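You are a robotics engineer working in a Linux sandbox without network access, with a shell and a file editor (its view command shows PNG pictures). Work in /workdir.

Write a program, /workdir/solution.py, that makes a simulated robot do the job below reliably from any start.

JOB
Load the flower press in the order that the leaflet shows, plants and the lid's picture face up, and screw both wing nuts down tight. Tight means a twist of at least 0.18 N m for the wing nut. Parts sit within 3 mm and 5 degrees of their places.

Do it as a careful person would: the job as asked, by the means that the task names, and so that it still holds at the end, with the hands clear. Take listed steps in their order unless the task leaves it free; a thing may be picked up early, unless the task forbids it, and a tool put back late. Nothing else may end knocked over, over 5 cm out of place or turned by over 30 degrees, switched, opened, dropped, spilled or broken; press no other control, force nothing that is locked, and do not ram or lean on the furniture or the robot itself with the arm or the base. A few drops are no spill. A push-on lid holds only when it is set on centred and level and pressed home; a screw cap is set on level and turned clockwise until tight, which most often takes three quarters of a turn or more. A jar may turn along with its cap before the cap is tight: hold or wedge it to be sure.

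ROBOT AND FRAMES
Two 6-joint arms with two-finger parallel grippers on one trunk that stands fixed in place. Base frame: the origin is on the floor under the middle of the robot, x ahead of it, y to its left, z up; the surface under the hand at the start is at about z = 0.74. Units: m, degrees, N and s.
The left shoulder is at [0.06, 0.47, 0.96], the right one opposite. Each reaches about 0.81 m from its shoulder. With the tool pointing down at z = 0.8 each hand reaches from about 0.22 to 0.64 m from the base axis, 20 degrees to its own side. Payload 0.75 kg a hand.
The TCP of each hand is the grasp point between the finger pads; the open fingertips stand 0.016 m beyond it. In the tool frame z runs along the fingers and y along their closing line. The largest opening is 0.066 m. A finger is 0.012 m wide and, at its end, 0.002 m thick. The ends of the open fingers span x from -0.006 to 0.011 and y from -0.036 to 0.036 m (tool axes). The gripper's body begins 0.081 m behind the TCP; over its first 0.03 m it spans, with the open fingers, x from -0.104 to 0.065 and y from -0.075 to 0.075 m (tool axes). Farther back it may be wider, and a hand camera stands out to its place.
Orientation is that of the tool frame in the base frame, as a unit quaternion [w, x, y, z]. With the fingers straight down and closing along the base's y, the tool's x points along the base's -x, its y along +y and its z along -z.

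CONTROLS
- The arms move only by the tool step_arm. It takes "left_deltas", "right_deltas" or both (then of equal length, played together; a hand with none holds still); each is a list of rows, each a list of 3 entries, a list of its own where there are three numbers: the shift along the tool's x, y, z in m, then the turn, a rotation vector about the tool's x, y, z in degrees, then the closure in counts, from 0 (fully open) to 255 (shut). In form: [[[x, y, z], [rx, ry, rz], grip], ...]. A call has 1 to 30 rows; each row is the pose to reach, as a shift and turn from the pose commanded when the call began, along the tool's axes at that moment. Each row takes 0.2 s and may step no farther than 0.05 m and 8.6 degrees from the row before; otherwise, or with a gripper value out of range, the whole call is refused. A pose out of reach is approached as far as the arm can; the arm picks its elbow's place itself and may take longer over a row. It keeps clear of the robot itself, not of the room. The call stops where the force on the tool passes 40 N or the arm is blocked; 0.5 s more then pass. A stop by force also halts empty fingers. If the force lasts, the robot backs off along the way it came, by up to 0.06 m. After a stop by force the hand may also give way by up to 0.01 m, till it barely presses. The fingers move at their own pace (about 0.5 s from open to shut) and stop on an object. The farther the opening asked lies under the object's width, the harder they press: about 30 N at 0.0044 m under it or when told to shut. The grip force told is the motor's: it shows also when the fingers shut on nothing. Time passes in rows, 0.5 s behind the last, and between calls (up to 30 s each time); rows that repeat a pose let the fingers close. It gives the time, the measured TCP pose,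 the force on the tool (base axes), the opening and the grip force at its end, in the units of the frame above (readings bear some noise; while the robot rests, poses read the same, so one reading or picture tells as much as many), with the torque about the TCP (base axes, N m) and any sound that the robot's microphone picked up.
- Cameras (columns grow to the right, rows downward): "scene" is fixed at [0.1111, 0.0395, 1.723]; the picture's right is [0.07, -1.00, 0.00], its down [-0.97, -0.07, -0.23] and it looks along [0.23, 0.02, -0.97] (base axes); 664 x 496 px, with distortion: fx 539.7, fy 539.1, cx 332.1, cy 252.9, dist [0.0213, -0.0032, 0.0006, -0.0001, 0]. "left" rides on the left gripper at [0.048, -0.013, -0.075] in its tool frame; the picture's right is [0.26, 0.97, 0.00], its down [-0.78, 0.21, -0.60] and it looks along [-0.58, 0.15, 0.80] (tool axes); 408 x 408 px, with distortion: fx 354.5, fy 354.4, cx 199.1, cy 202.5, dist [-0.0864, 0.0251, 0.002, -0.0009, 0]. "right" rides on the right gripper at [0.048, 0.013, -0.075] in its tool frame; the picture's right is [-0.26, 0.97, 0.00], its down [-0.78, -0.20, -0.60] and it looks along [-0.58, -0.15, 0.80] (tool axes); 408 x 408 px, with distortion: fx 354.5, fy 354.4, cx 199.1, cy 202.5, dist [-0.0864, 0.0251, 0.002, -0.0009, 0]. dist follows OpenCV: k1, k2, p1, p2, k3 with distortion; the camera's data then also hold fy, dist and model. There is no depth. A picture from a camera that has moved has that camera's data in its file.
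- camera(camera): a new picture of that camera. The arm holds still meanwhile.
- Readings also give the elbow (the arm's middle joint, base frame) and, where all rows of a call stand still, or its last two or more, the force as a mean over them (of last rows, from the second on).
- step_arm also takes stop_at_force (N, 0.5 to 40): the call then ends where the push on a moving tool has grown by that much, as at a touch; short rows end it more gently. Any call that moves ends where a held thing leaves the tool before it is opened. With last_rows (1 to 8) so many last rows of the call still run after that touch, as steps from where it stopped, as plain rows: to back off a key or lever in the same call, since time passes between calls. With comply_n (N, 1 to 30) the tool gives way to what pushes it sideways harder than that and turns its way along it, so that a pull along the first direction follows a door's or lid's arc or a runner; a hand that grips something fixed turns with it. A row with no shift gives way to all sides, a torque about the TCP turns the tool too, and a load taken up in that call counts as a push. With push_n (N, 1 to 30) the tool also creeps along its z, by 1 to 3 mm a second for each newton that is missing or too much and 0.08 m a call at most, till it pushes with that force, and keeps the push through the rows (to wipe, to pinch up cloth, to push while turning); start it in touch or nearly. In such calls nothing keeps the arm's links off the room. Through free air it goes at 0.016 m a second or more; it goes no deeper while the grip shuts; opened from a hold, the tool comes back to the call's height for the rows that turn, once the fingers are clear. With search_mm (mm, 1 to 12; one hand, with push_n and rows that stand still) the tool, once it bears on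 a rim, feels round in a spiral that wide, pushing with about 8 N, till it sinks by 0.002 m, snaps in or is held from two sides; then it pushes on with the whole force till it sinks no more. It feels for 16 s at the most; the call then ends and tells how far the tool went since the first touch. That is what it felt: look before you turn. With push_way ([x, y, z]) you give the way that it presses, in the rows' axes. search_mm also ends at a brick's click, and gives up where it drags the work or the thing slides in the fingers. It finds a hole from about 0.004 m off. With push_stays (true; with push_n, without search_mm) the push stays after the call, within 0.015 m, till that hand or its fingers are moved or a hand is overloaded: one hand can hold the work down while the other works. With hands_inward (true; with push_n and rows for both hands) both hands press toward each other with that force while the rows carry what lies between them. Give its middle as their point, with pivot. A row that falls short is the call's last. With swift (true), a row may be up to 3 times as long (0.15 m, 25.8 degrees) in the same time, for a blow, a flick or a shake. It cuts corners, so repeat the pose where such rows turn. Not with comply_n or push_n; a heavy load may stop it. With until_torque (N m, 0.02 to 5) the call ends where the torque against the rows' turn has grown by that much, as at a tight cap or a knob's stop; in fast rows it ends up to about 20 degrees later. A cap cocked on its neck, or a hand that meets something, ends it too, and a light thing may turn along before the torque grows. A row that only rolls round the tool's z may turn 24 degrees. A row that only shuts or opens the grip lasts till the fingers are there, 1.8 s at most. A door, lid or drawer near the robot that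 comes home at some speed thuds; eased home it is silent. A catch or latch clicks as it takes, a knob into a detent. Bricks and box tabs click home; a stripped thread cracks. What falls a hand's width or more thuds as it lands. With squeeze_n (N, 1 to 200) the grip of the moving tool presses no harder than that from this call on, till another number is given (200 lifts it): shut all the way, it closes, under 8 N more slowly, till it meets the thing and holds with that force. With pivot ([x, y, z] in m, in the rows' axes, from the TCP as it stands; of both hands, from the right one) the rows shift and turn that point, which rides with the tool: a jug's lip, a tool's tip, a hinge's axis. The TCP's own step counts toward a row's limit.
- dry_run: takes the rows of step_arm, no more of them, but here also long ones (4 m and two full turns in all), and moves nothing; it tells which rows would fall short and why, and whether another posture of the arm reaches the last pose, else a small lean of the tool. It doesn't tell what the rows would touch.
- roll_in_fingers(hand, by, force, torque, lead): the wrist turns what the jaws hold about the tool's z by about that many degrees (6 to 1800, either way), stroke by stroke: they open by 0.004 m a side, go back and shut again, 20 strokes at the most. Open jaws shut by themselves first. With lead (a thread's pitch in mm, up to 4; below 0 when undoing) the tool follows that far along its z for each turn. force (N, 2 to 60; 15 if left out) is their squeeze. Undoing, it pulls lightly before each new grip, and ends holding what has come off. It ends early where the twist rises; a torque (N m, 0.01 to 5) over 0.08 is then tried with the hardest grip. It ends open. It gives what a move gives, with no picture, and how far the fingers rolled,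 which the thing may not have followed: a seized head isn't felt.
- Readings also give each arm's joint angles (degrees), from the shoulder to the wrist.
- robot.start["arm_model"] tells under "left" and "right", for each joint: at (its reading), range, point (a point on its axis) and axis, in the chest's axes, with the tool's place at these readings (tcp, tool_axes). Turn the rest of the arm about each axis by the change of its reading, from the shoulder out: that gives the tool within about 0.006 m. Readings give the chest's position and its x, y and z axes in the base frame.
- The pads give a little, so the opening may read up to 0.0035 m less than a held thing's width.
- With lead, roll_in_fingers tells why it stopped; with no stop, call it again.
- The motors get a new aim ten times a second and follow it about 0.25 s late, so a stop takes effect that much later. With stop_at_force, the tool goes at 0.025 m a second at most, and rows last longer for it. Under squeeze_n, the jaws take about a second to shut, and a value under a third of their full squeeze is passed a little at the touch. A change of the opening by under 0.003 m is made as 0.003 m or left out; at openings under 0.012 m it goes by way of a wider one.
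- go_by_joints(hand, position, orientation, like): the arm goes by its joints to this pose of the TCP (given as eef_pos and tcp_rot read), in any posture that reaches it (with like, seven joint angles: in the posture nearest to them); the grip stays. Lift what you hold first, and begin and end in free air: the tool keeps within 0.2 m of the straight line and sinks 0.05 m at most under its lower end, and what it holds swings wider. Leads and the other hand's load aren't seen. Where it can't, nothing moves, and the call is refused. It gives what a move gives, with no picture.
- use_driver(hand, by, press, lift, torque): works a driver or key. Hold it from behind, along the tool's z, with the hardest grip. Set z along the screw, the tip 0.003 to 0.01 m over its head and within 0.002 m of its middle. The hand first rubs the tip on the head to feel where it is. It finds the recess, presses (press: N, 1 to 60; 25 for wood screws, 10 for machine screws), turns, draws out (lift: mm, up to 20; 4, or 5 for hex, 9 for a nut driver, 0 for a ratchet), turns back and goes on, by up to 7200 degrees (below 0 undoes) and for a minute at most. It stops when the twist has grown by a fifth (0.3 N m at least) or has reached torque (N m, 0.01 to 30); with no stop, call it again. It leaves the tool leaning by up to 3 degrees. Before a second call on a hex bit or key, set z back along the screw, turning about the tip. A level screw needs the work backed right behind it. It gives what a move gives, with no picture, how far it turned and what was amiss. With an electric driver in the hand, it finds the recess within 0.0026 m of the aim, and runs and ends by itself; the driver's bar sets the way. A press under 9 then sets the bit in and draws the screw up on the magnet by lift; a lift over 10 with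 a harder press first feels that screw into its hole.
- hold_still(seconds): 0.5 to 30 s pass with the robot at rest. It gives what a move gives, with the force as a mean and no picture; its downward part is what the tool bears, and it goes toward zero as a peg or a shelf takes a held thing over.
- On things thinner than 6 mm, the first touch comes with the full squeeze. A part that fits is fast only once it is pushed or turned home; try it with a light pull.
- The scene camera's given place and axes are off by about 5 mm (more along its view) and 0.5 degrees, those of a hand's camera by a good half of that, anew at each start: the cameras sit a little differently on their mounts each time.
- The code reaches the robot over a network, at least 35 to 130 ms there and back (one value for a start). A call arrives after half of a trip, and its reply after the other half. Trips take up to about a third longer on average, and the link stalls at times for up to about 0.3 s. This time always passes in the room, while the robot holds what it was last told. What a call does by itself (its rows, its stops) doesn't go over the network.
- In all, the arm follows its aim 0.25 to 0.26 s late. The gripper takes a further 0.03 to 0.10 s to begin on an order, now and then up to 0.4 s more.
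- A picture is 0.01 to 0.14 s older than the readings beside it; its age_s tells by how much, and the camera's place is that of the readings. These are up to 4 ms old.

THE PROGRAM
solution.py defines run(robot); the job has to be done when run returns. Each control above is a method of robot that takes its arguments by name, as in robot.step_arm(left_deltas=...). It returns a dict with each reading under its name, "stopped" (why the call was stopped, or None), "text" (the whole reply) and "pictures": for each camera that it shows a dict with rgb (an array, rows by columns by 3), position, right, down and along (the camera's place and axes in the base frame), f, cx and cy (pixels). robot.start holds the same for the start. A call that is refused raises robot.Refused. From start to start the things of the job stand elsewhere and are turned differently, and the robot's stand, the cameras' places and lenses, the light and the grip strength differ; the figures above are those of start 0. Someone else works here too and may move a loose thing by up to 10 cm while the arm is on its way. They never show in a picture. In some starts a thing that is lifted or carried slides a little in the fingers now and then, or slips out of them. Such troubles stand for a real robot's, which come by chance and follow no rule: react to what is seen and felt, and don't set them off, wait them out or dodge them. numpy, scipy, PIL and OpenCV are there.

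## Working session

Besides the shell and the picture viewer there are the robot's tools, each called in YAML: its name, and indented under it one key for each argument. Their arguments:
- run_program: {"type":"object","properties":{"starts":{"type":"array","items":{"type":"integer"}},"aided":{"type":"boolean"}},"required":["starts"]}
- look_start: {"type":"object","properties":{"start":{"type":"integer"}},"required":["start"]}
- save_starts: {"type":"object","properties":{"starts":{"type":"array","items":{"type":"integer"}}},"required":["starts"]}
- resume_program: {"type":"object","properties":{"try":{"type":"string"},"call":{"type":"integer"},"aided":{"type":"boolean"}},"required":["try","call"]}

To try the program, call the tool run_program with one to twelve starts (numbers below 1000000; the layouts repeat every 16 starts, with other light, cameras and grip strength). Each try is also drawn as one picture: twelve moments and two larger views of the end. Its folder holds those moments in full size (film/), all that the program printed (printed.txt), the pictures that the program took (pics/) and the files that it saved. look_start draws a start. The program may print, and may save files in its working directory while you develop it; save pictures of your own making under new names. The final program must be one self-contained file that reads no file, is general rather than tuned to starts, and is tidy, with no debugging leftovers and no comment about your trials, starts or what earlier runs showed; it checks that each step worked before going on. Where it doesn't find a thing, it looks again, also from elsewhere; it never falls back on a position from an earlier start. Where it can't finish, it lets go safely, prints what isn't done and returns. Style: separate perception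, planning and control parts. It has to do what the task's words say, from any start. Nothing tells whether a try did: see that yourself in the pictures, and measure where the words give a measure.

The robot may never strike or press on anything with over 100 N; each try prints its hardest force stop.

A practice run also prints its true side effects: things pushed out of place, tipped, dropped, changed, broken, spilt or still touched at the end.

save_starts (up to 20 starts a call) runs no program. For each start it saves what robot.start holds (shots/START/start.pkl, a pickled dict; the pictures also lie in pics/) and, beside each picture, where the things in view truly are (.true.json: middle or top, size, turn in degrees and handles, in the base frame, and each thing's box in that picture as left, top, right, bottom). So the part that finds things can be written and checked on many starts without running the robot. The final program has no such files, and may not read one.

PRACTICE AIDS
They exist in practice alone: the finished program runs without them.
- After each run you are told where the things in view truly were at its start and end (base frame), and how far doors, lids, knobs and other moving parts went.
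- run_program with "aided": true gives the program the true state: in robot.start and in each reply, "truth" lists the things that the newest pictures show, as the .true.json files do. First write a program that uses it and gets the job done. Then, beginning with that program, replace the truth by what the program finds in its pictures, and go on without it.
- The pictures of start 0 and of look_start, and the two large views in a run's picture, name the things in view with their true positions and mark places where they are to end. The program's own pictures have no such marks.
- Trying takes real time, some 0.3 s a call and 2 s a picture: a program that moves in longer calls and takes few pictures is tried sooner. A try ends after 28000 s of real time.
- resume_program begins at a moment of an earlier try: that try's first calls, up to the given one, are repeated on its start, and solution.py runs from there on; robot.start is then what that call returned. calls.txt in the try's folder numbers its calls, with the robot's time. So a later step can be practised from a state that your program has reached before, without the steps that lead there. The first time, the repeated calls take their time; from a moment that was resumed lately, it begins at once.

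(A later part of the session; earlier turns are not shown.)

```bash
cd /workdir; cat src/90_job.py
```

```text
# ======================================================================================================
# The job
# ======================================================================================================

PITCH = 0.001
SNUG = 0.1  # the growth of the twist, in N m, at which a nut has come down
TIGHT = 0.29  # the twist beyond that of free running to which a nut is tightened; the job asks for 0.18
LAST_ROLL = -90 * DEG  # the wrist's roll at the end of a stroke
TRIALS = np.array([(0, 0), (0, -0.9), (0, 0.9), (-0.8, 0), (0.8, 0)]) * MM  # where to try a plate, off the bolts
PATIENCE = 12


class Job(Worker):
    """Loads the press and closes it, one checked step at a time."""

    def __init__(self, robot):
        super().__init__(robot)
        self.turning, self.examined = None, set()
        self.running_twist = {side: [0.06] for side in SIDES}

    def left_to_do(self):
        """What is not done yet, in the leaflet's order."""
        scene = self.scene
        steps = ["put on the %s" % kind for kind in LEAFLET_ORDER[len(scene.stack):]]
        steps += ["tighten the %s wing nut" % SIDES[bolt] for bolt in (0, 1) if not self.is_tight(bolt)]
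        return steps + ["put the press back in its place"] * bool(scene.board and not self.press_at(np.eye(4)))

    def is_tight(self, bolt):
        return bool(self.scene.tight) and self.scene.nut_on(bolt) in self.scene.tight

    def press_at(self, place):
        off = inverse(self.scene.kit() @ place) @ self.scene.base.pose()
        return np.linalg.norm(off[:2, 3]) < 1.6 * MM and abs(heading(off)) < 1.5 * DEG

    def work(self):
        """Go on until all is done. After a mishap: let go, look around afresh, and carry on from there."""
        for mishaps in range(PATIENCE):
            try:
                self.examined.clear()
                self.survey(scatter=0.04 * bool(mishaps))
                for _ in range(40):
                    if not self.left_to_do():
                        return
                    self.step()
            except Trouble as trouble:
                print("Trying again, as", trouble)
                self.recover()

    def step(self):
        if len(self.scene.stack) < len(LEAFLET_ORDER):
            self.step_plates()
        elif len(self.scene.tight) < 2:
            self.step_nuts()
        else:
            self.slide_press(np.eye(4))

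    # ---------------------------------------------------------------------------------------------- plates

    def step_plates(self):
        """Load the next plate, or clear the way for it."""
        scene, kind = self.scene, LEAFLET_ORDER[len(self.scene.stack)]
        on_press = intruders(scene, BASE, scene.top().pose())
        if on_press and on_press[-1].kind == kind and scene.seat(on_press[-1]):
            return
        plates = [plate for plate in on_press or scene.loose(kind) if plate.kind == kind]
        grips = [(plan_load(scene, plate), plate) for plate in plates if not intruders(scene, plate.shape, plate.pose())]
        if any(grip for grip, _ in grips):
            return self.load(*min((entry for entry in grips if entry[0]), key=lambda entry: entry[0].cost))
        in_the_way = [thing for plate in plates for thing in intruders(scene, plate.shape, plate.pose(), 0.015)]
        askew = [plate for plate in scene.loose(*PLATES) if not on_rest(scene, plate)]
        for thing in on_press + in_the_way + plates + sorted(askew, key=lambda plate: -plate.pose()[2, 3]):
            if self.put_aside(thing):
                return self.survey()
        raise Trouble("the %s is %s" % (kind, "out of reach" if plates else "not to be seen"))

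    def put_aside(self, thing):
        """Move a thing out of the way. Tells whether there is a way to do so."""
        if thing.kind == "nut":
            self.examine(thing)
            return self.move_nut(thing, SIDES[0])
        grip = None if intruders(self.scene, thing.shape, thing.pose()) else plan_put_aside(self.scene, thing)
        if grip:
            self.take(thing, grip)
            self.set_down(thing, grip)
        return bool(grip)

    def load(self, grip, plate):
        """Thread a plate onto the bolts and leave it on the stack."""
        scene, arm, cameras = self.scene, self.arms[grip.side], [OTHER[grip.side], grip.side]
        seat, fall = inverse(scene.base.pose()) @ grip.goal, BOLT_Z - BASE_Z - scene.stack_height()
        place = raised(seat, fall)
        self.take(plate, grip)
        for x, y in TRIALS:
            self.hold_over_bolts(plate, grip, shift(x, y) @ place, HOLES)
            arm.slide(-(0.004 + self.misses(plate, place, HOLES)[:, 2].mean()) * UP, 0.002)
            self.watch(cameras, {plate: SLIP, scene.base: 0.4 * NUDGE})
            misses = self.misses(plate, place, HOLES)
            if misses[:, 2].max() < -1.2 * MM and np.abs(misses[:, :2]).max() < 2 * MM:
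                break
            arm.slide(0.010 * UP)
        else:
            raise Trouble("the %s does not go onto the bolts" % plate.kind)
        room_for_fingers = max(-apply(grip.tool, FINGERTIP)[2] - plate.shape.thickness + 0.003, 0.002)
        arm.slide(min(room_for_fingers - fall - misses[:, 2].mean(), 0) * UP, 0.003)
        self.let_go(grip)
        plate.put(scene.base.pose() @ seat, SEATED, scene.base)
        arm.rise()
        self.watch(cameras, {plate: STILL, scene.base: NUDGE})
        if not scene.seat(plate):
            raise Trouble("the %s does not lie flat on the stack" % plate.kind)

    # ------------------------------------------------------------------------------------------------ nuts

    def step_nuts(self):
        """Stand the loose nuts up for their bolts; then put the next one on and screw it down."""
        scene = self.scene
        self.turning = self.turning or plan_turning(scene)
        for nut in scene.loose("nut"):
            if nut not in self.examined:
                self.examined.add(nut)
                return self.examine(nut)
        bare = [bolt for bolt in (0, 1) if not scene.nut_on(bolt)]
        if len(scene.loose("nut")) < len(bare):
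            raise Trouble("a wing nut is not to be seen")
        nuts = dict(zip(bare, match_nuts(scene, [self.turning[bolt][0] for bolt in bare])))
        for bolt, nut in nuts.items():
            if not plan_nut_pick(scene, nut, self.turning[bolt][0]):
                if not self.move_nut(nut, self.turning[bolt][0]):
                    raise Trouble("a wing nut is out of reach")
                return None
        bolt = next(bolt for bolt in sorted((0, 1), key=lambda bolt: bolt in bare) if not self.is_tight(bolt))
        side, place = self.turning[bolt]
        if bolt_reach(scene, bolt, side, scene.base.pose()) > TURNING_REACH + 0.005:
            return self.slide_press(place)
        if bolt in bare:
            self.start_nut(nuts[bolt], bolt, side)
        return self.screw_down(bolt, side)

    def move_nut(self, nut, turner):
        """One pick and place toward having a nut upright for the hand that is to turn it. Tells if there is one."""
        grip = plan_nut_move(self.scene, nut, turner)
        if grip:
            self.take(nut, grip)
            room = Room(self.scene, grip.side, other_arm=False)
            goals = upright_goals(room, turner, 28) if slant(grip.goal) < 45 * DEG else [(0, grip.goal)]
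            grip = next(set_downs(room, [Grip(grip.side, inverse(nut.local()), None, grip.width)], goals), None)
            if not grip:
                raise Trouble("a wing nut has turned in the fingers")
            self.set_down(nut, grip)
            self.examined.discard(nut)
        return bool(grip)

    def start_nut(self, nut, bolt, side):
        """Put a nut on its bolt, and turn it under a light push until the thread has taken."""
        scene, arm, bore = self.scene, self.arms[side], np.zeros((1, 3))
        grip = plan_nut_pick(scene, nut, side)
        self.take(nut, grip)
        place = plan_nut_start(scene, nut, bolt, side)
        for _ in range(4):
            self.hold_over_bolts(nut, grip, place, bore)
            arm.slide(-(0.003 + self.misses(nut, place, bore)[0, 2]) * UP, 0.0015)
            self.watch([OTHER[side], side], {nut: SLIP, scene.base: 0.4 * NUDGE})
            if np.linalg.norm(self.misses(nut, place, bore)[0, :2]) < 1.2 * MM:
                break
            arm.slide(0.008 * UP)
        else:
            raise Trouble("the nut does not go onto its bolt")
        self.park(OTHER[side])
        arm.swing(arm.hand.q[5] - LAST_ROLL, apply(arm.hand.pose(), FINGERTIP) - PITCH / 2 * UP, 4 * DEG, push=0.004)
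        self.check_hold(grip)
        pose = nut.pose()
        self.let_go(grip)
        scene.mount(nut, bolt, pose)

    def grip_wings(self, nut, side):
        """Bring the open fingers around the wings of a nut on its bolt, with the wrist wound back."""
        arm = self.arms[side]
        grip = plan_wound_grip(self.scene, nut, side)
        if np.linalg.norm(apply(arm.hand.pose(), FINGERTIP) - nut.pose()[:3, 3]) > 0.015:
            self.reach_for(nut, grip)
        else:
            self.watch([side], {self.scene.base: 1.5 * NUDGE, nut: STILL})
            goal = nut.pose() @ grip.tool
            arm.swing(arm.hand.q[5] - arm.postures([goal])[0][5], apply(goal, FINGERTIP), 7 * DEG)
        self.watch([side], {self.scene.base: 0.3 * NUDGE, nut: STILL})
        error = twist_to(nut.pose() @ grip.tool, arm.hand.pose())
        if np.linalg.norm(error[:3]) > 1.5 * MM or abs(error[5]) > 3 * DEG:
            arm.settle(nut.pose() @ grip.tool)
        return grip

    def screw_down(self, bolt, side):
        """Turn a nut down stroke by stroke until it is tight."""
        scene, arm, nut = self.scene, self.arms[side], self.scene.nut_on(bolt)
        for _ in range(24):
            grip = self.grip_wings(nut, side)
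            self.clasp(grip, SQUEEZE["nut"])
            in_hand = inverse(arm.hand.pose()) @ nut.pose()
            tight = self.stroke(side) and self.tighten(grip)
            self.check_hold(grip)
            pose = arm.hand.pose() @ in_hand
            self.let_go(grip)
            pose[2, 3] = nut.pose()[2, 3] - PITCH / 2
            scene.mount(nut, bolt, pose)
            if tight:
                arm.rise()
                arm.set_gap(OPEN_GAP)
                self.review_press(side)
                scene.mount(nut, bolt, pose)
                self.watch([side], {nut: spread((0, 0, 1), (0, 0, 3))})
                if nut.local()[2, 3] > scene.stack_height() + 2 * MM:
                    raise Trouble("the nut binds before it is down")
                return scene.tight.append(nut)
        raise Trouble("the nut does not get tight")

    def stroke(self, side):
        """Turn the held nut as far as the wrist goes. Tells whether it has begun to resist."""
        arm = self.arms[side]
        try:
            arm.swing(arm.hand.q[5] - LAST_ROLL, apply(arm.hand.pose(), FINGERTIP) - PITCH / 2 * UP, 4 * DEG,
                      until_torque=SNUG)
        except Stopped:
            return True
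        self.running_twist[side].append(arm.twist())
        return arm.twist() > np.median(self.running_twist[side]) + SNUG

    def tighten(self, grip):
        """Turn the held nut on in small steps, with the hardest grip. Tells whether the twist was reached."""
        arm = self.arms[grip.side]
        arm.set_gap(0, SQUEEZE["hardest"])
        free, gap, twists = np.median(self.running_twist[grip.side]), arm.hand.gap, [0.0]
        while arm.hand.q[5] > -160 * DEG and arm.hand.gap > gap - 0.5 * MM and len(twists) < 40:
            arm.roll(4 * DEG)
            twists.append(arm.twist() - free)
            if np.mean(twists[-2:]) > TIGHT:
                return True
        return False

    def slide_press(self, place):
        """Take the press by its lid and slide it toward a place in the kit's frame, straightening it first."""
        scene, lid = self.scene, self.scene.stack[-1]
        grip = plan_slide(scene, scene.kit() @ place)
        if not grip:
            raise Trouble("the press is out of reach")
        arm = self.arms[grip.side]
        self.reach_for(lid, grip)
        self.clasp(grip, 1.5 * SQUEEZE["lid"])
        self.origins.pop(grip.side)
        x, y = apply(inverse(scene.kit()), scene.base.pose()[:3, 3])[:2]
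        straight, end = scene.kit() @ shift(x, np.clip(y, -LANE, LANE)), grip.goal @ inverse(lid.local())
        tool = inverse(scene.base.pose()) @ arm.hand.pose()
        for pose in (straight, end):
            arm.move(raised(pose @ tool, MM), 0.005)
            scene.move_press(arm.hand.pose() @ inverse(tool), 3)
        arm.settle(end @ tool, 0.8 * MM)
        scene.move_press(arm.hand.pose() @ inverse(tool), 2)
        self.let_go(grip)
        arm.rise()
        self.review_press(grip.side)


def run(robot):
    job = Job(robot)
    job.work()
    for side in SIDES:
        try:
            job.park(side)
        except Trouble as trouble:
            print("While clearing the hands:", trouble)
    left = job.left_to_do()
    print("Not done: %s." % "; ".join(left) if left else "The press is loaded and both wing nuts are tight.")
```

```bash
cd /workdir; cat src/20_belief.py src/30_find.py
```

```text
# ======================================================================================================
# Perception I: what is believed about cameras, hands and things, and how pictures correct it
# ======================================================================================================

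class Belief:
    """Everything that is uncertain, as one Gaussian. Its owners keep the index of their own part."""

    def __init__(self):
        self.mean, self.covariance = np.zeros(0), np.zeros((0, 0))

    def add(self, deviations):
        count = len(deviations)
        self.mean = np.pad(self.mean, (0, count))
        self.covariance = np.pad(self.covariance, (0, count))
        index = np.arange(len(self.mean) - count, len(self.mean))
        self.loosen(index, deviations)
        return index

    def loosen(self, index, deviations, keep=1.0):
        """Keep a share of what is known of a part, and add new doubt."""
        self.mean[index] *= keep
        self.covariance[index] *= keep
        self.covariance[:, index] *= keep
        self.covariance[index, index] += np.square(deviations)

    def sensitivity(self, items):
        """How the poses of the items move with the state: six rows for each."""
        matrix = np.zeros((6 * len(items), len(self.mean)))
        for row, item in enumerate(items):
            pose = item.pose()
            for i in item.index():
                self.mean[i] += 1e-6
                moved = item.pose()
                self.mean[i] -= 1e-6
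                spin = moved[:3, :3] @ pose[:3, :3].T
                matrix[6 * row:6 * row + 6, i] = np.r_[moved[:3, 3] - pose[:3, 3], spin[[2, 0, 1], [1, 2, 0]]] / 1e-6
        return matrix

    def doubt(self, item):
        """Covariance of an item's pose."""
        matrix = self.sensitivity([item])
        return matrix @ self.covariance @ matrix.T


class Hand:
    """Where a tool truly is for what the motors read: offsets of joints and stand, and give under load."""

    STRAY = spread(0.5, 0.12)

    def __init__(self, belief, kinematics, q):
        self.belief, self.kinematics, self.q, self.gap = belief, kinematics, q, OPEN_GAP
        self.offsets = belief.add(np.array([0.9, 0.9, 0.9, 2.8, 2.8, 2.8]) * DEG)
        self.give = belief.add(np.array([0, 0.15, 0.2, 0.6, 0.6, 0]) * DEG)
        self.stand = belief.add(spread(12, (0.3, 0.3, 0.05)))
        self.stray = belief.add(self.STRAY)

    def index(self):
        return np.r_[self.offsets, self.give, self.stand, self.stray]

    def moved_to(self, q, gap):
        """Take new readings. What the model cannot explain is forgotten as the posture changes."""
        keep = np.exp(-np.linalg.norm(q - self.q) / (40 * DEG) - 0.02)
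        self.belief.loosen(self.stray, self.STRAY * np.sqrt(1 - keep ** 2), keep)
        self.q, self.gap = q, gap

    def true_joints(self, q):
        state = self.belief.mean
        return q + state[self.offsets] + state[self.give] * self.kinematics.load(q)

    def true_stand(self):
        shoulder = frame(origin=self.kinematics.shoulder)
        return nudged(shoulder, self.belief.mean[self.stand]) @ inverse(shoulder)

    def distance(self, point):
        """How far a point lies from the shoulder, seen from above."""
        return np.linalg.norm((point - apply(self.true_stand(), self.kinematics.shoulder))[:2])

    def pose(self, q=None):
        tool = self.kinematics.forward(self.true_joints(self.q if q is None else q))
        return nudged(self.true_stand() @ tool, self.belief.mean[self.stray])

    def posture(self, tool, margin=0.0):
        """The readings at which the tool truly has this pose, or None where the arm cannot work."""
        state = self.belief.mean
        goal = inverse(self.true_stand()) @ nudged(tool, -state[self.stray])
        if self.kinematics.stretch(goal) > 0.998:
            return None
        true = self.kinematics.posture(goal)
        q = true - state[self.offsets] - state[self.give] * self.kinematics.load(true)
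        return q if self.kinematics.comfortable(q, margin) else None

    def parts(self, q=None, gap=None):
        q = self.q if q is None else q
        links = [(solid, self.true_stand() @ pose) for solid, pose in link_parts(self.kinematics, self.true_joints(q))]
        return gripper_parts(self.pose(q), self.gap if gap is None else gap) + links


class Thing:
    """A camera or a body. Its pose is an uncertain twist of an anchor, in the room or on its holder."""

    def __init__(self, belief, anchor, deviations=None, holder=None, shape=None, kind=None):
        self.belief, self.anchor, self.holder, self.shape, self.kind = belief, anchor, holder, shape, kind
        self.own = belief.add([] if deviations is None else deviations)

    def index(self):
        return np.r_[self.own, self.holder.index()] if self.holder else self.own

    def carried(self):
        return isinstance(self.holder, Hand)

    def local(self):
        return nudged(self.anchor, self.belief.mean[self.own]) if len(self.own) else self.anchor

    def pose(self):
        return self.holder.pose() @ self.local() if self.holder else self.local()

    def put(self, pose, deviations, holder=None):
        """Start afresh from a pose in the room; the deviations are along the holder's axes."""
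        self.holder, self.anchor = holder, inverse(holder.pose()) @ pose if holder else pose
        self.belief.loosen(self.own, deviations, keep=0.0)

    def loosen(self, deviations):
        self.belief.loosen(self.own, deviations)

    def parts(self):
        pose = self.pose()
        return [(solid, pose) for solid in self.shape.solids]


class View:
    """A picture, with the lens model and the camera that took it."""

    def __init__(self, picture, camera):
        self.camera = camera
        self.image = np.asarray(picture["rgb"], np.float32)
        self.focal = np.array([picture["f"], picture.get("fy", picture["f"])])
        self.centre = np.array([picture["cx"], picture["cy"]])
        self.distortion = np.array(picture.get("dist", np.zeros(5)), float)
        self.size = np.array(self.image.shape[1::-1])

    def pixels(self, points):
        """Where points in the camera's own frame are seen."""
        depth = np.maximum(points[..., 2], 1e-3)
        x, y = np.clip(points[..., 0] / depth, -1.2, 1.2), np.clip(points[..., 1] / depth, -1.2, 1.2)
        k1, k2, p1, p2, k3 = self.distortion.tolist()
        r2 = x * x + y * y
        gain = 1 + r2 * (k1 + r2 * (k2 + r2 * k3))
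        return np.stack([x * gain + 2 * p1 * x * y + p2 * (r2 + 2 * x * x),
                         y * gain + 2 * p2 * x * y + p1 * (r2 + 2 * y * y)], -1) * self.focal + self.centre

    def project(self, points):
        return self.pixels(apply(inverse(self.camera.pose()), points))

    def on_level(self, pixels, z):
        """The points at height z that these pixels show."""
        lens = np.array([[self.focal[0], 0, self.centre[0]], [0, self.focal[1], self.centre[1]], [0, 0, 1]])
        flat = cv2.undistortPoints(np.reshape(pixels, (-1, 1, 2)).astype(float), lens, self.distortion)[:, 0]
        pose = self.camera.pose()
        rays = np.c_[flat, np.ones(len(flat))] @ pose[:3, :3].T
        return pose[:3, 3] + rays * ((z - pose[2, 3]) / np.minimum(rays[:, 2], -1e-3))[:, None]

    def shows(self, pixels, border=2):
        return np.all((pixels > border) & (pixels < self.size - 1 - border), -1)

    def sample(self, pixels, image=None):
        grid = pixels.astype(np.float32).reshape(len(pixels), -1, 2)
        image = self.image if image is None else image
        values = cv2.remap(image, grid, None, cv2.INTER_LINEAR, borderMode=cv2.BORDER_REPLICATE)
        return values.reshape(pixels.shape[:-1] + image.shape[2:])


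def picture_pose(picture):
    axes = np.column_stack([picture["right"], picture["down"], picture["along"]])
    return frame(squared_up(axes), picture["position"])


class Edges:
    """The outline of one thing in one view: where it is expected, and where it is found within reach (pixels)."""

    def __init__(self, view, thing, screens, reach):
        self.view, self.thing, self.reach = view, thing, reach
        camera, pose = view.camera.pose(), thing.pose()
        to_camera = inverse(camera) @ pose
        points, tangents, edge = thing.shape.outline(inverse(to_camera)[:3, 3], reach / view.focal[0])
        pixels = view.pixels(apply(to_camera, points))
        seen = view.shows(pixels, 4) & (apply(to_camera, points)[:, 2] > 0.02)
        if seen.any():
            seen[seen] = ~hidden(screens, camera[:3, 3], apply(pose, points[seen]))
        along = unit(view.pixels(apply(to_camera, points + 1e-4 * tangents)) - pixels)[seen]
        self.points, self.edge, self.pixels = points[seen], edge[seen], pixels[seen]
        self.normals = np.c_[-along[:, 1], along[:, 0]]
        self.found = np.zeros(len(self.points), bool)
        if seen.any() and reach > 0:
            border = thing.shape.border[np.linalg.norm(thing.shape.border - self.points[:, None], axis=2).argmin(1)]
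            self._search(along, np.median(view.sample(view.pixels(apply(to_camera, border))), 0))

    def _search(self, along, inside):
        steps = np.arange(-self.reach - 2, self.reach + 2.01, 0.5)
        lines = self.pixels[:, None] + steps[:, None] * self.normals[:, None]
        profiles = sum(self.view.sample(lines + side * along[:, None]) for side in (-0.8, 0, 0.8)) / 3
        strength, liking = self.thing.shape.contrast(profiles, inside)
        steps = steps[1:-1]
        peaks = (strength > np.roll(strength, 1, 1)) & (strength >= np.roll(strength, -1, 1)) & (strength > 5)
        score = strength * liking * peaks * (np.abs(steps) <= self.reach) * np.exp(-0.7 * (steps / self.reach) ** 2)
        rows, best = np.arange(len(score)), np.clip(score.argmax(1), 1, len(steps) - 2)
        before, top, after = (strength[rows, best + i] for i in (-1, 0, 1))
        offset = steps[best] + np.clip(0.25 * (before - after) / np.minimum(before - 2 * top + after, -1e-6), -.5, .5)
        self.found = score[rows, best] > 1
        self.pixels = self.pixels + (offset[:, None] - self.thing.shape.SWELL) * self.normals

    def misses(self, camera, pose):
        expected = self.view.pixels(apply(inverse(camera) @ pose, self.points))
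        return ((self.pixels - expected) * self.normals).sum(1)

    def agreeing(self):
        """Which points of the outline lie on an edge of the picture."""
        camera, pose = self.view.camera.pose(), self.thing.pose()
        distances = np.linalg.norm(apply(pose, self.points) - camera[:3, 3], axis=1)
        return self.found & (np.abs(self.misses(camera, pose)) < np.maximum(1, 0.5 * MM * self.view.focal[0] / distances))

    def equations(self, camera, pose):
        """Normal equations for the twists of the camera and the thing.

        Blur may move a whole edge or swell a whole outline, so many points of it do not count as independent.
        """
        points = apply(pose, self.points)
        local = apply(inverse(camera), points)
        slope = self.normals * self.view.focal / local[:, 2:]
        slope = np.c_[slope, -(slope * local[:, :2]).sum(1) / local[:, 2]] @ camera[:3, :3].T
        miss = self.misses(camera, pose)
        weight = self.found / (1 + (miss / max(0.5, self.reach / 3)) ** 2) ** 2 / max(0.4, self.reach / 3) ** 2
        shared = np.c_[0.15 * (self.edge[:, None] == np.unique(self.edge)), np.full(len(miss), 0.3)]
        rows = np.c_[-slope, -np.cross(points - camera[:3, 3], slope), slope, np.cross(points - pose[:3, 3], slope), miss]
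        weighted = shared * weight[:, None]
        coupling = weighted.T @ rows
        normal = rows.T @ (rows * weight[:, None])
        normal -= coupling.T @ np.linalg.solve(np.eye(shared.shape[1]) + shared.T @ weighted, coupling)
        return normal[:12, :12], normal[:12, 12]


class Fit:
    """Moves the belief until the outlines of some things lie on a picture's edges. To be kept or undone."""

    def __init__(self, view, things, screens, reaches=(8, 5, 3, 2, 1.5), guess=None):
        self.belief = belief = view.camera.belief
        self.items, self.start = [view.camera] + things, belief.mean.copy()
        sensitivity = belief.sensitivity(self.items)
        self.gain = belief.covariance @ sensitivity.T
        self.doubt = sensitivity @ self.gain
        self.pull = np.zeros(len(self.doubt))
        if guess is not None:
            self.pull[:6] = np.linalg.solve(self.doubt[:6, :6], twist_to(guess, view.camera.pose()))
            belief.mean = self.start + self.gain @ self.pull
        for reach in reaches:
            parts = screens()
            self.edges = [Edges(view, thing, [part for owner, part in parts if owner is not thing], reach)
                          for thing in things]
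            for _ in range(3):
                self._improve()
        self.agreeing = {edges.thing: edges.agreeing() for edges in self.edges}
        self.support = {thing: (agreeing.sum(), len(agreeing)) for thing, agreeing in self.agreeing.items()}

    def _improve(self):
        size = len(self.pull)
        self.information, gradient = np.zeros((size, size)), np.zeros(size)
        camera = self.items[0].pose()
        for i, edges in enumerate(self.edges, 1):
            if edges.found.any():
                index = np.r_[0:6, 6 * i:6 * i + 6]
                normal, slope = edges.equations(camera, edges.thing.pose())
                self.information[np.ix_(index, index)] += normal
                gradient[index] += slope
        self.system = np.eye(size) + self.information @ self.doubt
        self.pull = np.linalg.solve(self.system, gradient + self.information @ self.doubt @ self.pull)
        self.belief.mean = self.start + self.gain @ self.pull

    def share(self):
        """The share of the visible outlines that was found, and the number of points found."""
        found, expected = np.sum(list(self.support.values()), 0)
        return found / max(expected, 1), found

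    def verdict(self, thing):
        """Whether the picture shows a thing at its pose; None if it shows too little of it.

        The long edges of a slab would fit anywhere along them, so an end or a hole has to fit too.
        """
        if thing not in self.agreeing:
            return False
        agreeing, edge = self.agreeing[thing], self.edges[self.items.index(thing) - 1].edge
        if len(agreeing) < 15:
            return None
        if thing.kind == "nut" or agreeing.mean() < 0.5:
            return bool(agreeing.mean() >= 0.5)
        ends = [agreeing[edge == number].mean() for number in (0, 2, 4, 5) if (edge == number).sum() > 4]
        return bool(max(ends) > 0.5) if ends else None

    def keep(self):
        change = self.gain @ np.linalg.solve(self.system, self.information) @ self.gain.T
        self.belief.covariance -= (change + change.T) / 2

    def undo(self):
        self.belief.mean = self.start


def anneal(score, poses, factor, stages, rng, population=1500):
    """Random search for the best of some poses, ever finer.

    score(poses, blur) rates a stack of poses; factor turns unit noise into twists; each stage gives the blur,
    how many poses survive it, and how widely their offspring scatter.
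    """
    for blur, survivors, scatter in stages:
        rating = score(poses, blur)
        order = np.argsort(-rating)[:survivors]
        best, best_rating = poses[order[0]], rating[order[0]]
        poses = scattered(np.repeat(poses[order], population // survivors, 0), factor * scatter, rng)
        poses[0] = best
    return best, best_rating


def scattered(poses, factor, rng):
    twists = rng.normal(size=(len(poses), 6)) @ factor.T
    poses = poses.copy()
    poses[:, :3, :3] = Rotation.from_rotvec(twists[:, 3:]).as_matrix() @ poses[:, :3, :3]
    poses[:, :3, 3] += twists[:, :3]
    return poses


def edge_field(view, blur):
    """For each pixel the direction of its colour edge, as a double-angle vector of at most unit length."""
    smooth = cv2.GaussianBlur(np.sqrt(view.image), (0, 0), 0.8)
    dx, dy = (cv2.Sobel(smooth, cv2.CV_32F, *order) / 8 for order in ((1, 0), (0, 1)))
    xx, yy, xy = (dx * dx).sum(2), (dy * dy).sum(2), (dx * dy).sum(2)
    field = np.dstack([xx - yy, 2 * xy]) / (xx + yy + 0.15)[..., None]
    return cv2.GaussianBlur(field, (0, 0), blur) * np.float32(np.hypot(1, blur / 1.5))


def edge_agreement(view, field, pixels, along):
    """How well outline points with these directions agree with an edge field, from 0 to 1 each."""
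    x, y = np.moveaxis(unit(along), -1, 0)
    values = view.sample(pixels, field)
    return np.clip(values[..., 0] * (y * y - x * x) - values[..., 1] * 2 * x * y, 0, 1) * view.shows(pixels)


def search_camera(view, things, rng):
    """The camera pose, within what is believed of it, at which the things' outlines best fit the picture."""
    camera, doubt = view.camera.pose(), view.camera.belief.doubt(view.camera)
    factor = np.linalg.cholesky(doubt + np.diag(spread(0.3, 0.1) ** 2))
    points, tangents = [], []
    for thing in things:
        pose, rim = thing.pose(), np.flatnonzero(thing.shape.edge < 4)[::3]
        points.append(apply(pose, thing.shape.points[rim]))
        tangents.append(np.cross(UP, thing.shape.normals[rim]) @ pose[:3, :3].T)
    points, tangents = np.vstack(points), np.vstack(tangents)
    near = view.shows(view.project(points), -40)
    if near.sum() < 10:
        return camera
    points, along = points[near], (view.project(points + 1e-4 * tangents) - view.project(points))[near]

    def score(poses, blur):
        pixels = view.pixels((points - poses[:, None, :3, 3]) @ poses[:, :3, :3])
        surprise = np.square(np.linalg.solve(factor, twists_from(camera, poses).T)).sum(0)
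        return edge_agreement(view, edge_field(view, blur), pixels, along).sum(1) - 0.15 * surprise

    stages = ((8, 60, 0.3), (5, 30, 0.12), (3, 15, 0.05), (1.5, 5, 0.025), (1.5, 1, 0))
    return anneal(score, scattered(np.tile(camera, (4000, 1, 1)), 1.2 * factor, rng), factor, stages, rng)[0]


# ======================================================================================================
# Perception II: finding things anywhere in pictures
# ======================================================================================================

# A colour is log(red / green), log(blue / green) and log(brightness), against the board's; then its tolerances
PALETTE = {"board": ((0, 0, 0), (0.06, 0.06, 0.4)),
           "table": ((-0.16, -0.28, 0.45), (0.06, 0.08, 0.35)),
           "wood": ((0.32, -0.63, 0.22), (0.08, 0.16, 0.33)),
           "white": ((0.04, -0.18, 0.95), (0.09, 0.15, 0.33)),
           "leaf": ((-0.23, -0.56, 0.42), (0.14, 0.22, 0.4)),
           "teal": ((-0.30, -0.21, 0.58), (0.11, 0.08, 0.38)),
           "petal": ((0.6, 0.6, 0.1), (0.45, 0.45, 0.55))}
USUAL_BOARD_COLOUR = np.array([-0.02, 0.08, 4.33])
RED = len(PALETTE)


def grid(x, y, step, z=0.0):
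    """Points over a level oblong, in rows along y and columns along x."""
    columns, rows = np.meshgrid(np.arange(x[0], x[1] + step / 2, step), np.arange(y[0], y[1] + step / 2, step))
    return np.dstack([columns, rows, np.full(rows.shape, z)])


class Pattern:
    """Patches of points in a thing's frame, each with a colour and how much that colour there speaks for the thing."""

    def __init__(self, *patches):
        self.points = np.vstack([points for points, _, _ in patches])
        self.colours = np.concatenate([np.full(len(p), list(PALETTE).index(colour)) for p, colour, _ in patches])
        self.weights = np.concatenate([np.full(len(p), weight / len(p)) for p, _, weight in patches])


def beside(shape, distance, every=2):
    """Points at a distance outside a slab's rim."""
    return (shape.points + distance * shape.normals)[shape.edge < 4][::every]


def plate_pattern(kind):
    shape = PLATES.get(kind, BASE)
    points = np.r_[grid((-0.063, 0.063), (-0.014, 0.014), 0.007).reshape(-1, 3), beside(shape, -0.004)]
    x, y = points[:, :2].T / MM
    if kind == "fern":
        outside = np.maximum(np.abs(y) - 19 * (65 - x) / 120, -55 - x)
    else:
        outside = np.min([np.hypot(x - flower, y) for flower in (-42, 0, 42)], 0) - 17
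    ground, figure = {"pansy": ("white", "petal"), "fern": ("white", "leaf"), "lid": ("teal", "white")}.get(
        kind, ("wood", "wood"))
    return Pattern((points[outside > 4], ground, 0.6), (points[outside < -3], figure, 0.4),
                   (beside(shape, 0.005), ground, -0.4))


PATTERNS = {kind: plate_pattern(kind) for kind in list(PLATES) + ["base"]}
PATTERNS["kit"] = Pattern((apply(BOARD_PLACE, beside(BOARD, -0.008, 1)), "board", 0.6),
                          (apply(BOARD_PLACE, beside(BOARD, 0.008, 1)), "board", -0.6),
                          (beside(BASE, -0.006), "wood", 0.4), (beside(BASE, 0.008), "wood", -0.3))


class Sight:
    """A picture from a place that is taken as known: how like each colour its pixels are, where nothing hides them."""

    def __init__(self, view, screens):
        camera = view.camera.pose()
        self.view, self.screens, self.to_camera = copy.copy(view), screens, inverse(camera)
        self.view.camera = Thing(view.camera.belief, camera)
        pixels = grid((2, view.size[0] - 2), (2, view.size[1] - 2), 4)[..., :2]
        ground = self.view.on_level(pixels, REST_Z)
        clear = ~hidden(screens, camera[:3, 3], ground, 4 * MM)
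        self.clear = cv2.resize(np.float32(clear.reshape(pixels.shape[:2])), view.size.tolist())
        self.clear[[0, -1]] = self.clear[:, [0, -1]] = 0
        distances = np.linalg.norm(ground - camera[:3, 3], axis=1)
        smooth = cv2.GaussianBlur(view.image, (0, 0), 0.002 * view.focal[0] / np.percentile(distances, 25))
        red, green, blue = np.moveaxis(np.log(smooth + 8), -1, 0)
        colours = np.dstack([red - green, blue - green, (red + green + blue) / 3])
        on_table = clear & (np.linalg.norm(ground[:, :2] - WORK_MIDDLE, axis=1) < 0.3)
        colours -= self._board_colour(view.sample(pixels, colours).reshape(-1, 3)[on_table])
        maps = [np.exp(-0.5 * np.square((colours - mean) / width).sum(2)) for mean, width in PALETTE.values()]
        self.maps = np.float32(np.dstack(maps + [redness(view.image)]) * self.clear[..., None])

    @staticmethod
    def _board_colour(colours):
        """The colour that this camera gives the board, judged from samples that are mostly of board and table."""
        means, widths = np.transpose([PALETTE["board"], PALETTE["table"]], (1, 0, 2))
        offsets, board = (colours[:, None] - means).reshape(-1, 3), USUAL_BOARD_COLOUR
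        for slack in (2, 1.5, 1):
            weights = np.exp(-0.5 * np.square((offsets - board) / (slack * widths.mean(0))).sum(1))
            board = (weights @ offsets + 10 * board) / (weights.sum() + 10)
        return board


def likeness(sights, points, colours):
    """How like these colours the points look, on average over the sights that show them."""
    total, seen = 0, 0
    for sight in sights:
        pixels = np.clip(sight.view.pixels(apply(sight.to_camera, points)) + 0.5, 0, sight.view.size - 1).astype(int)
        total = total + sight.maps[pixels[..., 1], pixels[..., 0], colours]
        seen = seen + sight.clear[pixels[..., 1], pixels[..., 0]]
    return total / np.maximum(seen, 1)


def rating(sights, pattern, poses):
    """From 0 to 1: how well a pattern agrees with the sights at each of the poses."""
    points = pattern.points @ poses[:, :3, :3].transpose(0, 2, 1) + poses[:, None, :3, 3]
    return likeness(sights, points, pattern.colours) @ pattern.weights


def scan(sights, pattern, area, yaws, count):
    """The level poses over a grid of points at which a pattern agrees best with the sights, well apart."""
    step = area[0, 1, 0] - area[0, 0, 0]
    charts = {colour: np.float32(likeness(sights, area, colour)) for colour in set(pattern.colours)}
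    reach = int(np.linalg.norm(pattern.points, axis=1).max() / step) + 1
    responses = []
    for yaw in yaws:
        columns, rows = np.rint(apply(turn(z=yaw), pattern.points)[:, :2] / step).astype(int).T + reach
        kernels = np.zeros((len(PALETTE), 2 * reach + 1, 2 * reach + 1), np.float32)
        np.add.at(kernels, (pattern.colours, rows, columns), pattern.weights)
        responses.append(sum(cv2.filter2D(chart, -1, kernels[colour], borderType=cv2.BORDER_CONSTANT)
                             for colour, chart in charts.items()))
    response, best_yaw, poses = np.max(responses, 0), np.argmax(responses, 0), []
    for _ in range(count):
        cell = np.unravel_index(response.argmax(), response.shape)
        poses.append(frame(origin=area[cell]) @ turn(z=yaws[best_yaw[cell]]))
        response[np.all(np.abs(apply(inverse(poses[-1]), area)[..., :2]) < (0.11, 0.04), -1)] = -1
    return poses


def seek(sights, pattern, pose, deviations, rng):
    """The pose near a given one at which a pattern agrees best with the sights, and how well it does."""
    def score(poses, _):
        surprise = np.square(twists_from(pose, poses) / (deviations + 1e-9)).sum(1)
        return rating(sights, pattern, poses) - 0.002 * surprise

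    stages = ((0, 25, 0.5), (0, 15, 0.3), (0, 10, 0.2), (0, 6, 0.1), (0, 4, 0.05), (0, 1, 0))
    factor = np.diag(deviations)
    return anneal(score, scattered(np.tile(pose, (1200, 1, 1)), factor, rng), factor, stages, rng, population=400)


def red_spots(sights, area):
    """The middles of the red patches over a grid of points that are large enough for a nut, the largest first."""
    chart = cv2.GaussianBlur(np.float32(likeness(sights, area, RED)), (0, 0), 0.007 / (area[0, 1, 0] - area[0, 0, 0]))
    spots = []
    while chart.max() > 0.12:
        near = np.linalg.norm(area - area[np.unravel_index(chart.argmax(), chart.shape)], axis=2) < 0.028
        spots.append(chart[near] @ area[near] / chart[near].sum())
        chart[near] = 0
    return spots


class Silhouette:
    """The red patch around a spot of one sight, to be compared with nut poses."""

    SIZE = 72

    def __init__(self, sight, spot):
        self.view, self.to_camera = sight.view, sight.to_camera
        self.step = self.view.focal[0] * 0.080 / max(apply(self.to_camera, spot)[2], 0.05) / self.SIZE
        self.corner = self.view.project(spot) - self.step * (self.SIZE - 1) / 2
        pixels = self.corner + self.step * grid((0, self.SIZE - 1), (0, self.SIZE - 1), 1)[..., :2]
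        behind = hidden(sight.screens, inverse(self.to_camera)[:3, 3], self.view.on_level(pixels, spot[2]))
        self.clear = (self.view.shows(pixels) & ~behind.reshape(pixels.shape[:2])) * 1.0
        self.red = redness(self.view.sample(pixels)) * self.clear

    def overlap(self, pose):
        """Intersection and union of the patch and a nut at this pose."""
        mask = np.zeros(self.red.shape, np.uint8)
        for solid in NUT.solids:
            corners = (self.view.pixels(apply(self.to_camera @ pose, solid.corners)) - self.corner) / self.step
            cv2.fillConvexPoly(mask, cv2.convexHull((corners * 16).astype(np.int32)), 1, shift=4)
        common = (mask * self.red).sum()
        return common, (mask * self.clear).sum() + self.red.sum() - common


def seek_nut(sights, poses, deviations, rng):
    """The pose of a nut, starting from some guesses, that best explains its red patches, and how well it does."""
    patches = [Silhouette(sight, apply(poses[0], NUT.middle)) for sight in sights]
    patches = [patch for patch in patches if patch.clear.any()]
    centred = frame(origin=-NUT.middle)

    def score(candidates, _):
        counts = np.array([np.sum([(0, 1)] + [p.overlap(pose @ centred) for p in patches], 0) for pose in candidates])
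        return counts[:, 0] / counts[:, 1]

    stages = ((0, 20, 1.0), (0, 15, 0.7), (0, 10, 0.5), (0, 6, 0.3), (0, 4, 0.2), (0, 1, 0))
    pose, match = anneal(score, np.array(poses) @ inverse(centred), np.diag(deviations), stages, rng, population=240)
    return pose @ centred, match


def find_nut(sights, spot, rng):
    """The pose of a nut with its middle near a spot, and how well it explains the sights.

    Standing, lying and upside down are searched apart, as their silhouettes can be much alike.
    """
    found = []
    for attitudes in ([(0, 0)], [(118, 0), (96, 11), (96, -11), (60, 0)], [(140, 0), (180, 0)]):
        guesses = [frame(origin=spot) @ turn(z=yaw * DEG) @ turn(x=tilt * DEG) @ turn(z=roll * DEG)
                   @ frame(origin=-NUT.middle) for tilt, roll in attitudes for yaw in range(0, 360, 15)]
        found.append(seek_nut(sights, guesses, spread(3, 9), rng))
    return max(found, key=lambda entry: entry[1])
```

```bash
cd /workdir; cat src/40_scene.py
```

```text
# ======================================================================================================
# Perception III: the scene as a whole
# ======================================================================================================

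SEATED = spread((0.6, 0.6, 0.2), (0.1, 0.1, 0.4))  # the play of a plate on the stack


class Scene:
    """The robot's hands and cameras, the kit, and the plates and nuts, all in one belief."""

    def __init__(self, start):
        self.belief, self.rng = Belief(), np.random.default_rng(0)
        self.hands = {}
        self.cameras = {"scene": Thing(self.belief, picture_pose(start["pictures"]["scene"]), spread(8, 0.6))}
        for side in SIDES:
            kinematics = Kinematics(start["arm_model"][side], np.array(start["chest position"]))
            self.hands[side] = Hand(self.belief, kinematics, kinematics.read(start, side))
            self.cameras[side] = self._hand_camera(side, start)
        self.board, self.base, self.fixtures, self.pieces = None, None, [], []
        self.stack, self.tight = [], []

    def _hand_camera(self, side, start):
        """A hand's camera, placed in the tool frame by where it sees its own fingers."""
        camera = Thing(self.belief, CAMERA_MOUNTS[side], spread((2.2, 1.6, 4), 0.3))
        fingers = Thing(self.belief, np.eye(4), shape=Fingers(side, start[side + "_finger_gap"]))
        fit = Fit(View(start["pictures"][side], camera), [fingers], list, (25, 15, 8, 4, 3, 2, 2))
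        fit.keep() if fit.share()[0] > 0.4 else fit.undo()
        camera.holder = self.hands[side]
        return camera

    def kit(self):
        """The kit's frame: the place of the base on the board."""
        return self.board.pose() @ inverse(BOARD_PLACE)

    def loose(self, *kinds):
        return [thing for thing in self.pieces if thing.kind in kinds and not thing.holder]

    def held(self, side):
        return [thing for thing in self.pieces if thing.holder is self.hands[side]]

    def mounted(self):
        return [thing for thing in self.pieces if thing.kind == "nut" and thing.holder is self.base]

    def press(self):
        return [self.base] + self.stack + self.mounted()

    def top(self):
        return (self.stack or [self.base])[-1]

    def marks(self):
        """What the press is known by: its base, and its top plate unless that is a card, which looks like the base."""
        return [self.base] + [plate for plate in self.stack[-1:] if plate.kind != "card"]

    def stack_height(self):
        return sum(plate.shape.thickness for plate in self.stack)

    def nut_on(self, bolt):
        """The nut that sits on a bolt, or None."""
        return next((nut for nut in self.mounted() if nut.local()[0, 3] * HOLES[bolt, 0] > 0), None)

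    def slabs(self, ignore=()):
        return [(thing.shape, thing.pose()) for thing in self.fixtures + self.pieces
                if thing.kind != "nut" and not thing.carried() and thing not in ignore]

    def screens(self, hands=True):
        """Everything that can hide something, with its owner."""
        things = [thing for thing in self.fixtures + self.pieces if thing is not self.board]
        return ([(thing, part) for thing in things for part in thing.parts()]
                + [(None, part) for hand in self.hands.values() if hands for part in hand.parts()])

    def sight(self, view):
        leaflet = [(LEAFLET, self.kit())] if self.board else []
        return Sight(view, leaflet + [part for hand in self.hands.values() for part in hand.parts()])

    def vague(self, camera):
        return np.sqrt(np.diag(self.belief.doubt(camera))[3:].max()) > 0.5 * DEG

    def register(self, view, without=()):
        """Correct the belief by a picture. Gives the fit, or None where the picture agrees too little with it.

        A plate or nut that is not where it was believed to be is left out, so that it misleads nothing else.
        """
        unseen = set(self.stack).difference(self.marks()).union(without)
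        things = [thing for thing in self.fixtures + self.pieces if thing not in unseen]
        landmarks = [thing for thing in things if thing.kind not in ("rest", "nut") and not thing.carried()]
        near = view.camera.pose()[2, 3] < TABLE_Z + 0.2
        reaches = (14, 8, 5, 3, 2) if near else (8, 5, 3, 2, 1.5)
        for search in [True] if self.vague(view.camera) else [False, True]:
            guess = search_camera(view, landmarks, self.rng) if search else None
            fit = Fit(view, things, self.screens, reaches, guess)
            lost = [thing for thing in things if thing in self.pieces + [self.base]
                    and fit.support[thing][0] < 0.3 * fit.support[thing][1] - 3]
            if 0 < len(lost) <= 3:
                fit.undo()
                fit = Fit(view, [thing for thing in things if thing not in lost], self.screens, reaches, guess)
            share, count = fit.share()
            if share > 0.45 and count > 25:
                fit.keep()
                return fit
            fit.undo()
        return None

    def find_kit(self, view):
        """Look for the board with the base on it. Tells whether it was found."""
        sights, area = [self.sight(view)], grid((0.1, 0.9), (-0.6, 0.7), 0.005, BASE_Z)
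        pose = scan(sights, PATTERNS["kit"], area, np.arange(-135, -44, 3) * DEG, 1)[0]
        pose, match = seek(sights, PATTERNS["kit"], pose, spread((4, 4, 0), (0, 0, 1.5)), self.rng)
        if match < 0.35:
            return False
        self.board = Thing(self.belief, pose @ BOARD_PLACE, spread((20, 20, 0), (0, 0, 3)), shape=BOARD, kind="board")
        on_board = inverse(BOARD_PLACE)
        self.base = Thing(self.belief, on_board, spread((0.2, 0.2, 0.05), (0.02, 0.02, 0.1)), self.board, BASE, "base")
        self.fixtures = [self.board, self.base]
        self.fixtures += [Thing(self.belief, on_board @ place, None, self.board, REST, "rest") for place in REST_PLACES]
        Fit(sights[0].view, self.fixtures[:2], self.screens, (4, 3, 2))
        for thing in self.fixtures[:2]:
            thing.anchor, self.belief.mean[thing.own] = thing.local(), 0
        return True

    def _area(self):
        middle = self.board.pose()[:2, 3]
        return grid(middle[0] + np.array([-0.3, 0.3]), middle[1] + np.array([-0.42, 0.42]), 0.004, REST_Z + 0.003)

    def _add(self, kind, pose, deviations):
        self.pieces.append(Thing(self.belief, pose, deviations, shape=PLATES.get(kind, NUT), kind=kind))
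        return self.pieces[-1]

    def _fit_to(self, sights, things):
        """Fit the outlines of some things to sights. Gives the share of them that was found."""
        counts = np.array([0, 1])
        for sight in sights if things else ():
            screens = [(None, part) for part in sight.screens]
            fit = Fit(sight.view, things, lambda: screens + self.screens(hands=False), (4, 3, 2, 1.5))
            fit.keep()
            counts += np.sum(list(fit.support.values()), 0)
        return counts[0] / counts[1]

    def find_press(self, sights):
        """Put the press where its top is seen, near where it was. Tells whether it is seen."""
        top = self.marks()[-1]
        for reach in (1, 4):
            deviations = reach * spread((10, 10, 0), (0, 0, 7))
            pose, match = seek(sights, PATTERNS[top.kind], top.pose(), deviations, self.rng)
            if match > 0.5:
                self.move_press(pose @ inverse(top.pose()) @ self.base.pose(), 2)
                self._fit_to(sights, self.marks())
                return True
        return False

    def move_press(self, pose, doubt):
        """Take the press as standing on the board at about this pose, within a doubt in millimetres."""
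        level = shift(*pose[:2, 3], BASE_Z) @ turn(z=heading(pose))
        self.base.put(level, spread((doubt, doubt, 0.05), (0.02, 0.02, 0.7 * doubt)), self.board)

    def find_plates(self, sights):
        """Find afresh the plates that are not yet counted to the stack."""
        self.pieces = [thing for thing in self.pieces if thing in self.stack or thing.kind == "nut"]
        wanted, plates = LEAFLET_ORDER[len(self.stack):], []
        for kind in dict.fromkeys(wanted):
            found = sorted(self._candidates(sights, kind, wanted.count(kind) + 1), key=lambda entry: -entry[0])
            plates += [plate for _, plate in found[:wanted.count(kind)]]
        self.pieces += plates
        self._fit_to(sights, plates)
        for plate in plates:
            self._settle(plate)

    def _candidates(self, sights, kind, count):
        """Plates of a kind that both colours and edges speak for, each with its merit."""
        shape, guesses = PLATES[kind], []
        seat = self.base.pose() @ shift(z=self.stack_height() + shape.thickness)
        for pose in scan(sights, PATTERNS[kind], self._area(), np.arange(0, 360, 8) * DEG, count):
            over_press = np.linalg.norm((pose - seat)[:2, 3]) < 0.04
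            pose[2, 3] = seat[2, 3] + 0.010 if over_press else REST_Z + shape.thickness
            pose, match = seek(sights, PATTERNS[kind], pose, spread((5, 5, 16 if over_press else 6), 5), self.rng)
            backward = kind != "fern" and pose[:3, 0] @ seat[:3, 0] < 0
            guesses.append((pose @ turn(z=np.pi * backward), spread(3, 3), match, over_press))
        if kind == LEAFLET_ORDER[len(self.stack)]:
            guesses.append((seat, SEATED, rating(sights, PATTERNS[kind], seat[None])[0], True))
        found, best_over_press = [], []
        for pose, deviations, match, over_press in guesses:
            if match > 0.45:
                plate = Thing(self.belief, pose, deviations, shape=shape, kind=kind)
                share = self._fit_to(sights, [plate])
                underside = apply(raised(plate.pose(), -shape.thickness), shape.border)
                sunk = (floor(self.slabs(), underside) - underside[:, 2]).max()
                if share > (0.6 if over_press else 0.4) and sunk < (0.003 if over_press else 0.010):
                    (best_over_press if over_press else found).append((match + share - 0.3 * over_press, plate))
        return found + sorted(best_over_press, key=lambda entry: entry[0])[-1:]

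    def find_resting_plates(self, sight):
        """Find the plates that lie squarely on rests. One sight is enough for that, as their height is known."""
        for place in REST_PLACES:
            options = [(kind, self.kit() @ place @ shift(z=PLATES[kind].thickness)) for kind in PLATES]
            found = [(kind, *seek([sight], PATTERNS[kind], pose, spread((4, 4, 0), (0, 0, 3)), self.rng))
                     for kind, pose in options]
            kind, pose, match = max(found, key=lambda entry: entry[2])
            if match > 0.65:
                self._add(kind, pose, spread((5, 5, 0.3), (0.3, 0.2, 2)))

    def _settle(self, plate):
        """A plate that is seen to lie about level on the table, the board or a rest, does so exactly."""
        pose = plate.pose()
        under = floor(self.slabs(self.pieces), apply(pose, np.r_[plate.shape.border, ring(0.005, 4)])).max()
        height = under + plate.shape.thickness
        if abs(pose[2, 3] - height) < 2.5 * MM and slant(pose) < 3.5 * DEG and under < REST_Z + MM:
            plate.put(shift(*pose[:2, 3], height) @ turn(z=heading(pose)), spread((2, 2, 0.4), (0.3, 0.2, 1)))
        else:
            plate.put(pose, spread(2, (3, 3, 1.5)))

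    def seat(self, plate):
        """Count a plate to the stack if it is the next one and lies flat on the stack. Tells whether it does."""
        local, height = inverse(self.base.pose()) @ plate.pose(), self.stack_height() + plate.shape.thickness
        place = shift(z=height) @ turn(z=np.pi * (local[0, 0] < 0))
        seated = (plate.kind == LEAFLET_ORDER[len(self.stack)]
                  and np.abs(apply(local, HOLES) - apply(place, HOLES)).max() < 2.5 * MM)
        if seated:
            pose = self.base.pose() @ shift(*local[:2, 3], height) @ turn(z=heading(local))
            plate.put(pose, SEATED, self.base)
            self.stack.append(plate)
        return seated

    def find_nuts(self, sights):
        """Find afresh, and roughly, the nuts that are not yet tight."""
        self.pieces = [thing for thing in self.pieces if thing.kind != "nut" or thing in self.tight]
        area = self._area()
        area[..., 2] = floor(self.slabs(), area.reshape(-1, 3)).reshape(area.shape[:2]) + 0.008
        found = [find_nut(sights, spot, self.rng) for spot in red_spots(sights, area)[:4]]
        for pose, match in sorted(found, key=lambda entry: -entry[1]):
            others = [thing.pose()[:3, 3] for thing in self.pieces if thing.kind == "nut"]
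            if match > 0.35 and len(others) < 2 and all(np.linalg.norm(pose[:3, 3] - other) > 0.025 for other in others):
                self._add("nut", pose, spread(3, 15))

    def examine_nut(self, nut, sights):
        """Find from close sights just how a nut lies or stands. One that stands on a bolt belongs to the press."""
        pose, match = find_nut(sights, apply(nut.pose(), NUT.middle), self.rng)
        if match < 0.55:
            raise Trouble("a nut is not where it was")
        nut.put(pose, spread(1.2, 4))
        bolts = np.linalg.norm((apply(self.base.pose(), HOLES) - pose[:3, 3])[:, :2], axis=1)
        under = floor(self.slabs(), pose[None, :3, 3])[0]
        if slant(pose) < 15 * DEG and bolts.min() < 3 * MM:
            self.mount(nut, bolts.argmin(), pose)
        elif slant(pose) < 15 * DEG and abs(pose[2, 3] - under) < 2.5 * MM:
            nut.put(shift(*pose[:2, 3], under) @ turn(z=heading(pose)), spread((1, 1, 0.2), (0.3, 0.3, 3)))

    def mount(self, nut, bolt, pose):
        """Take a nut as standing on a bolt, with about the height and heading of a pose."""
        local = inverse(self.base.pose()) @ pose
        height = np.clip(local[2, 3], self.stack_height(), BOLT_Z - BASE_Z)
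        nut.put(self.base.pose() @ shift(*HOLES[bolt, :2], height) @ turn(z=heading(local)),
                spread((0.4, 0.4, 0.6), (0.6, 0.6, 4)), self.base)

    def follow(self, views, doubts):
        """Correct the poses of things that may have moved by these doubts; search for those that fit no picture."""
        for thing, deviations in doubts.items():
            thing.loosen(deviations)
        before = {thing: thing.local() for thing in doubts}
        lost = self._unconfirmed(doubts, views)
        for thing in lost:
            start = thing.holder.pose() @ before[thing] if thing.holder else before[thing]
            if not self._search(thing, start, [self.sight(view) for view in views]):
                raise Trouble("the %s is not where it was" % thing.kind)
        if lost:
            self._unconfirmed(lost, views)

    def _unconfirmed(self, things, views):
        """Register pictures, and give the things that some of them miss and none of them shows."""
        fits, lost = [self.register(view) for view in views], []
        for thing in things:
            shown = self.marks() + self.mounted() if thing is self.base else [thing]
            verdicts = [fit.verdict(part) if fit else False for fit in fits for part in shown]
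            if False in verdicts and True not in verdicts:
                lost.append(thing)
        return lost

    def _search(self, thing, start, sights):
        """Search for a thing near a pose. Tells whether it was found."""
        if thing is self.base:
            return self.find_press(sights)
        wide = spread(5, 10) if thing.carried() else spread((5, 5, 0.5), (1, 1, 6))
        if thing.kind == "nut":
            guesses = [start] + list(scattered(np.tile(start, (200, 1, 1)), np.diag(1.5 * wide), self.rng))
            pose, match = seek_nut(sights, guesses, 0.5 * wide, self.rng)
        else:
            pose, match = seek(sights, PATTERNS[thing.kind], start, wide, self.rng)
        if match > 0.55:
            thing.put(pose, 0.3 * wide, thing.holder)
        return match > 0.55
```

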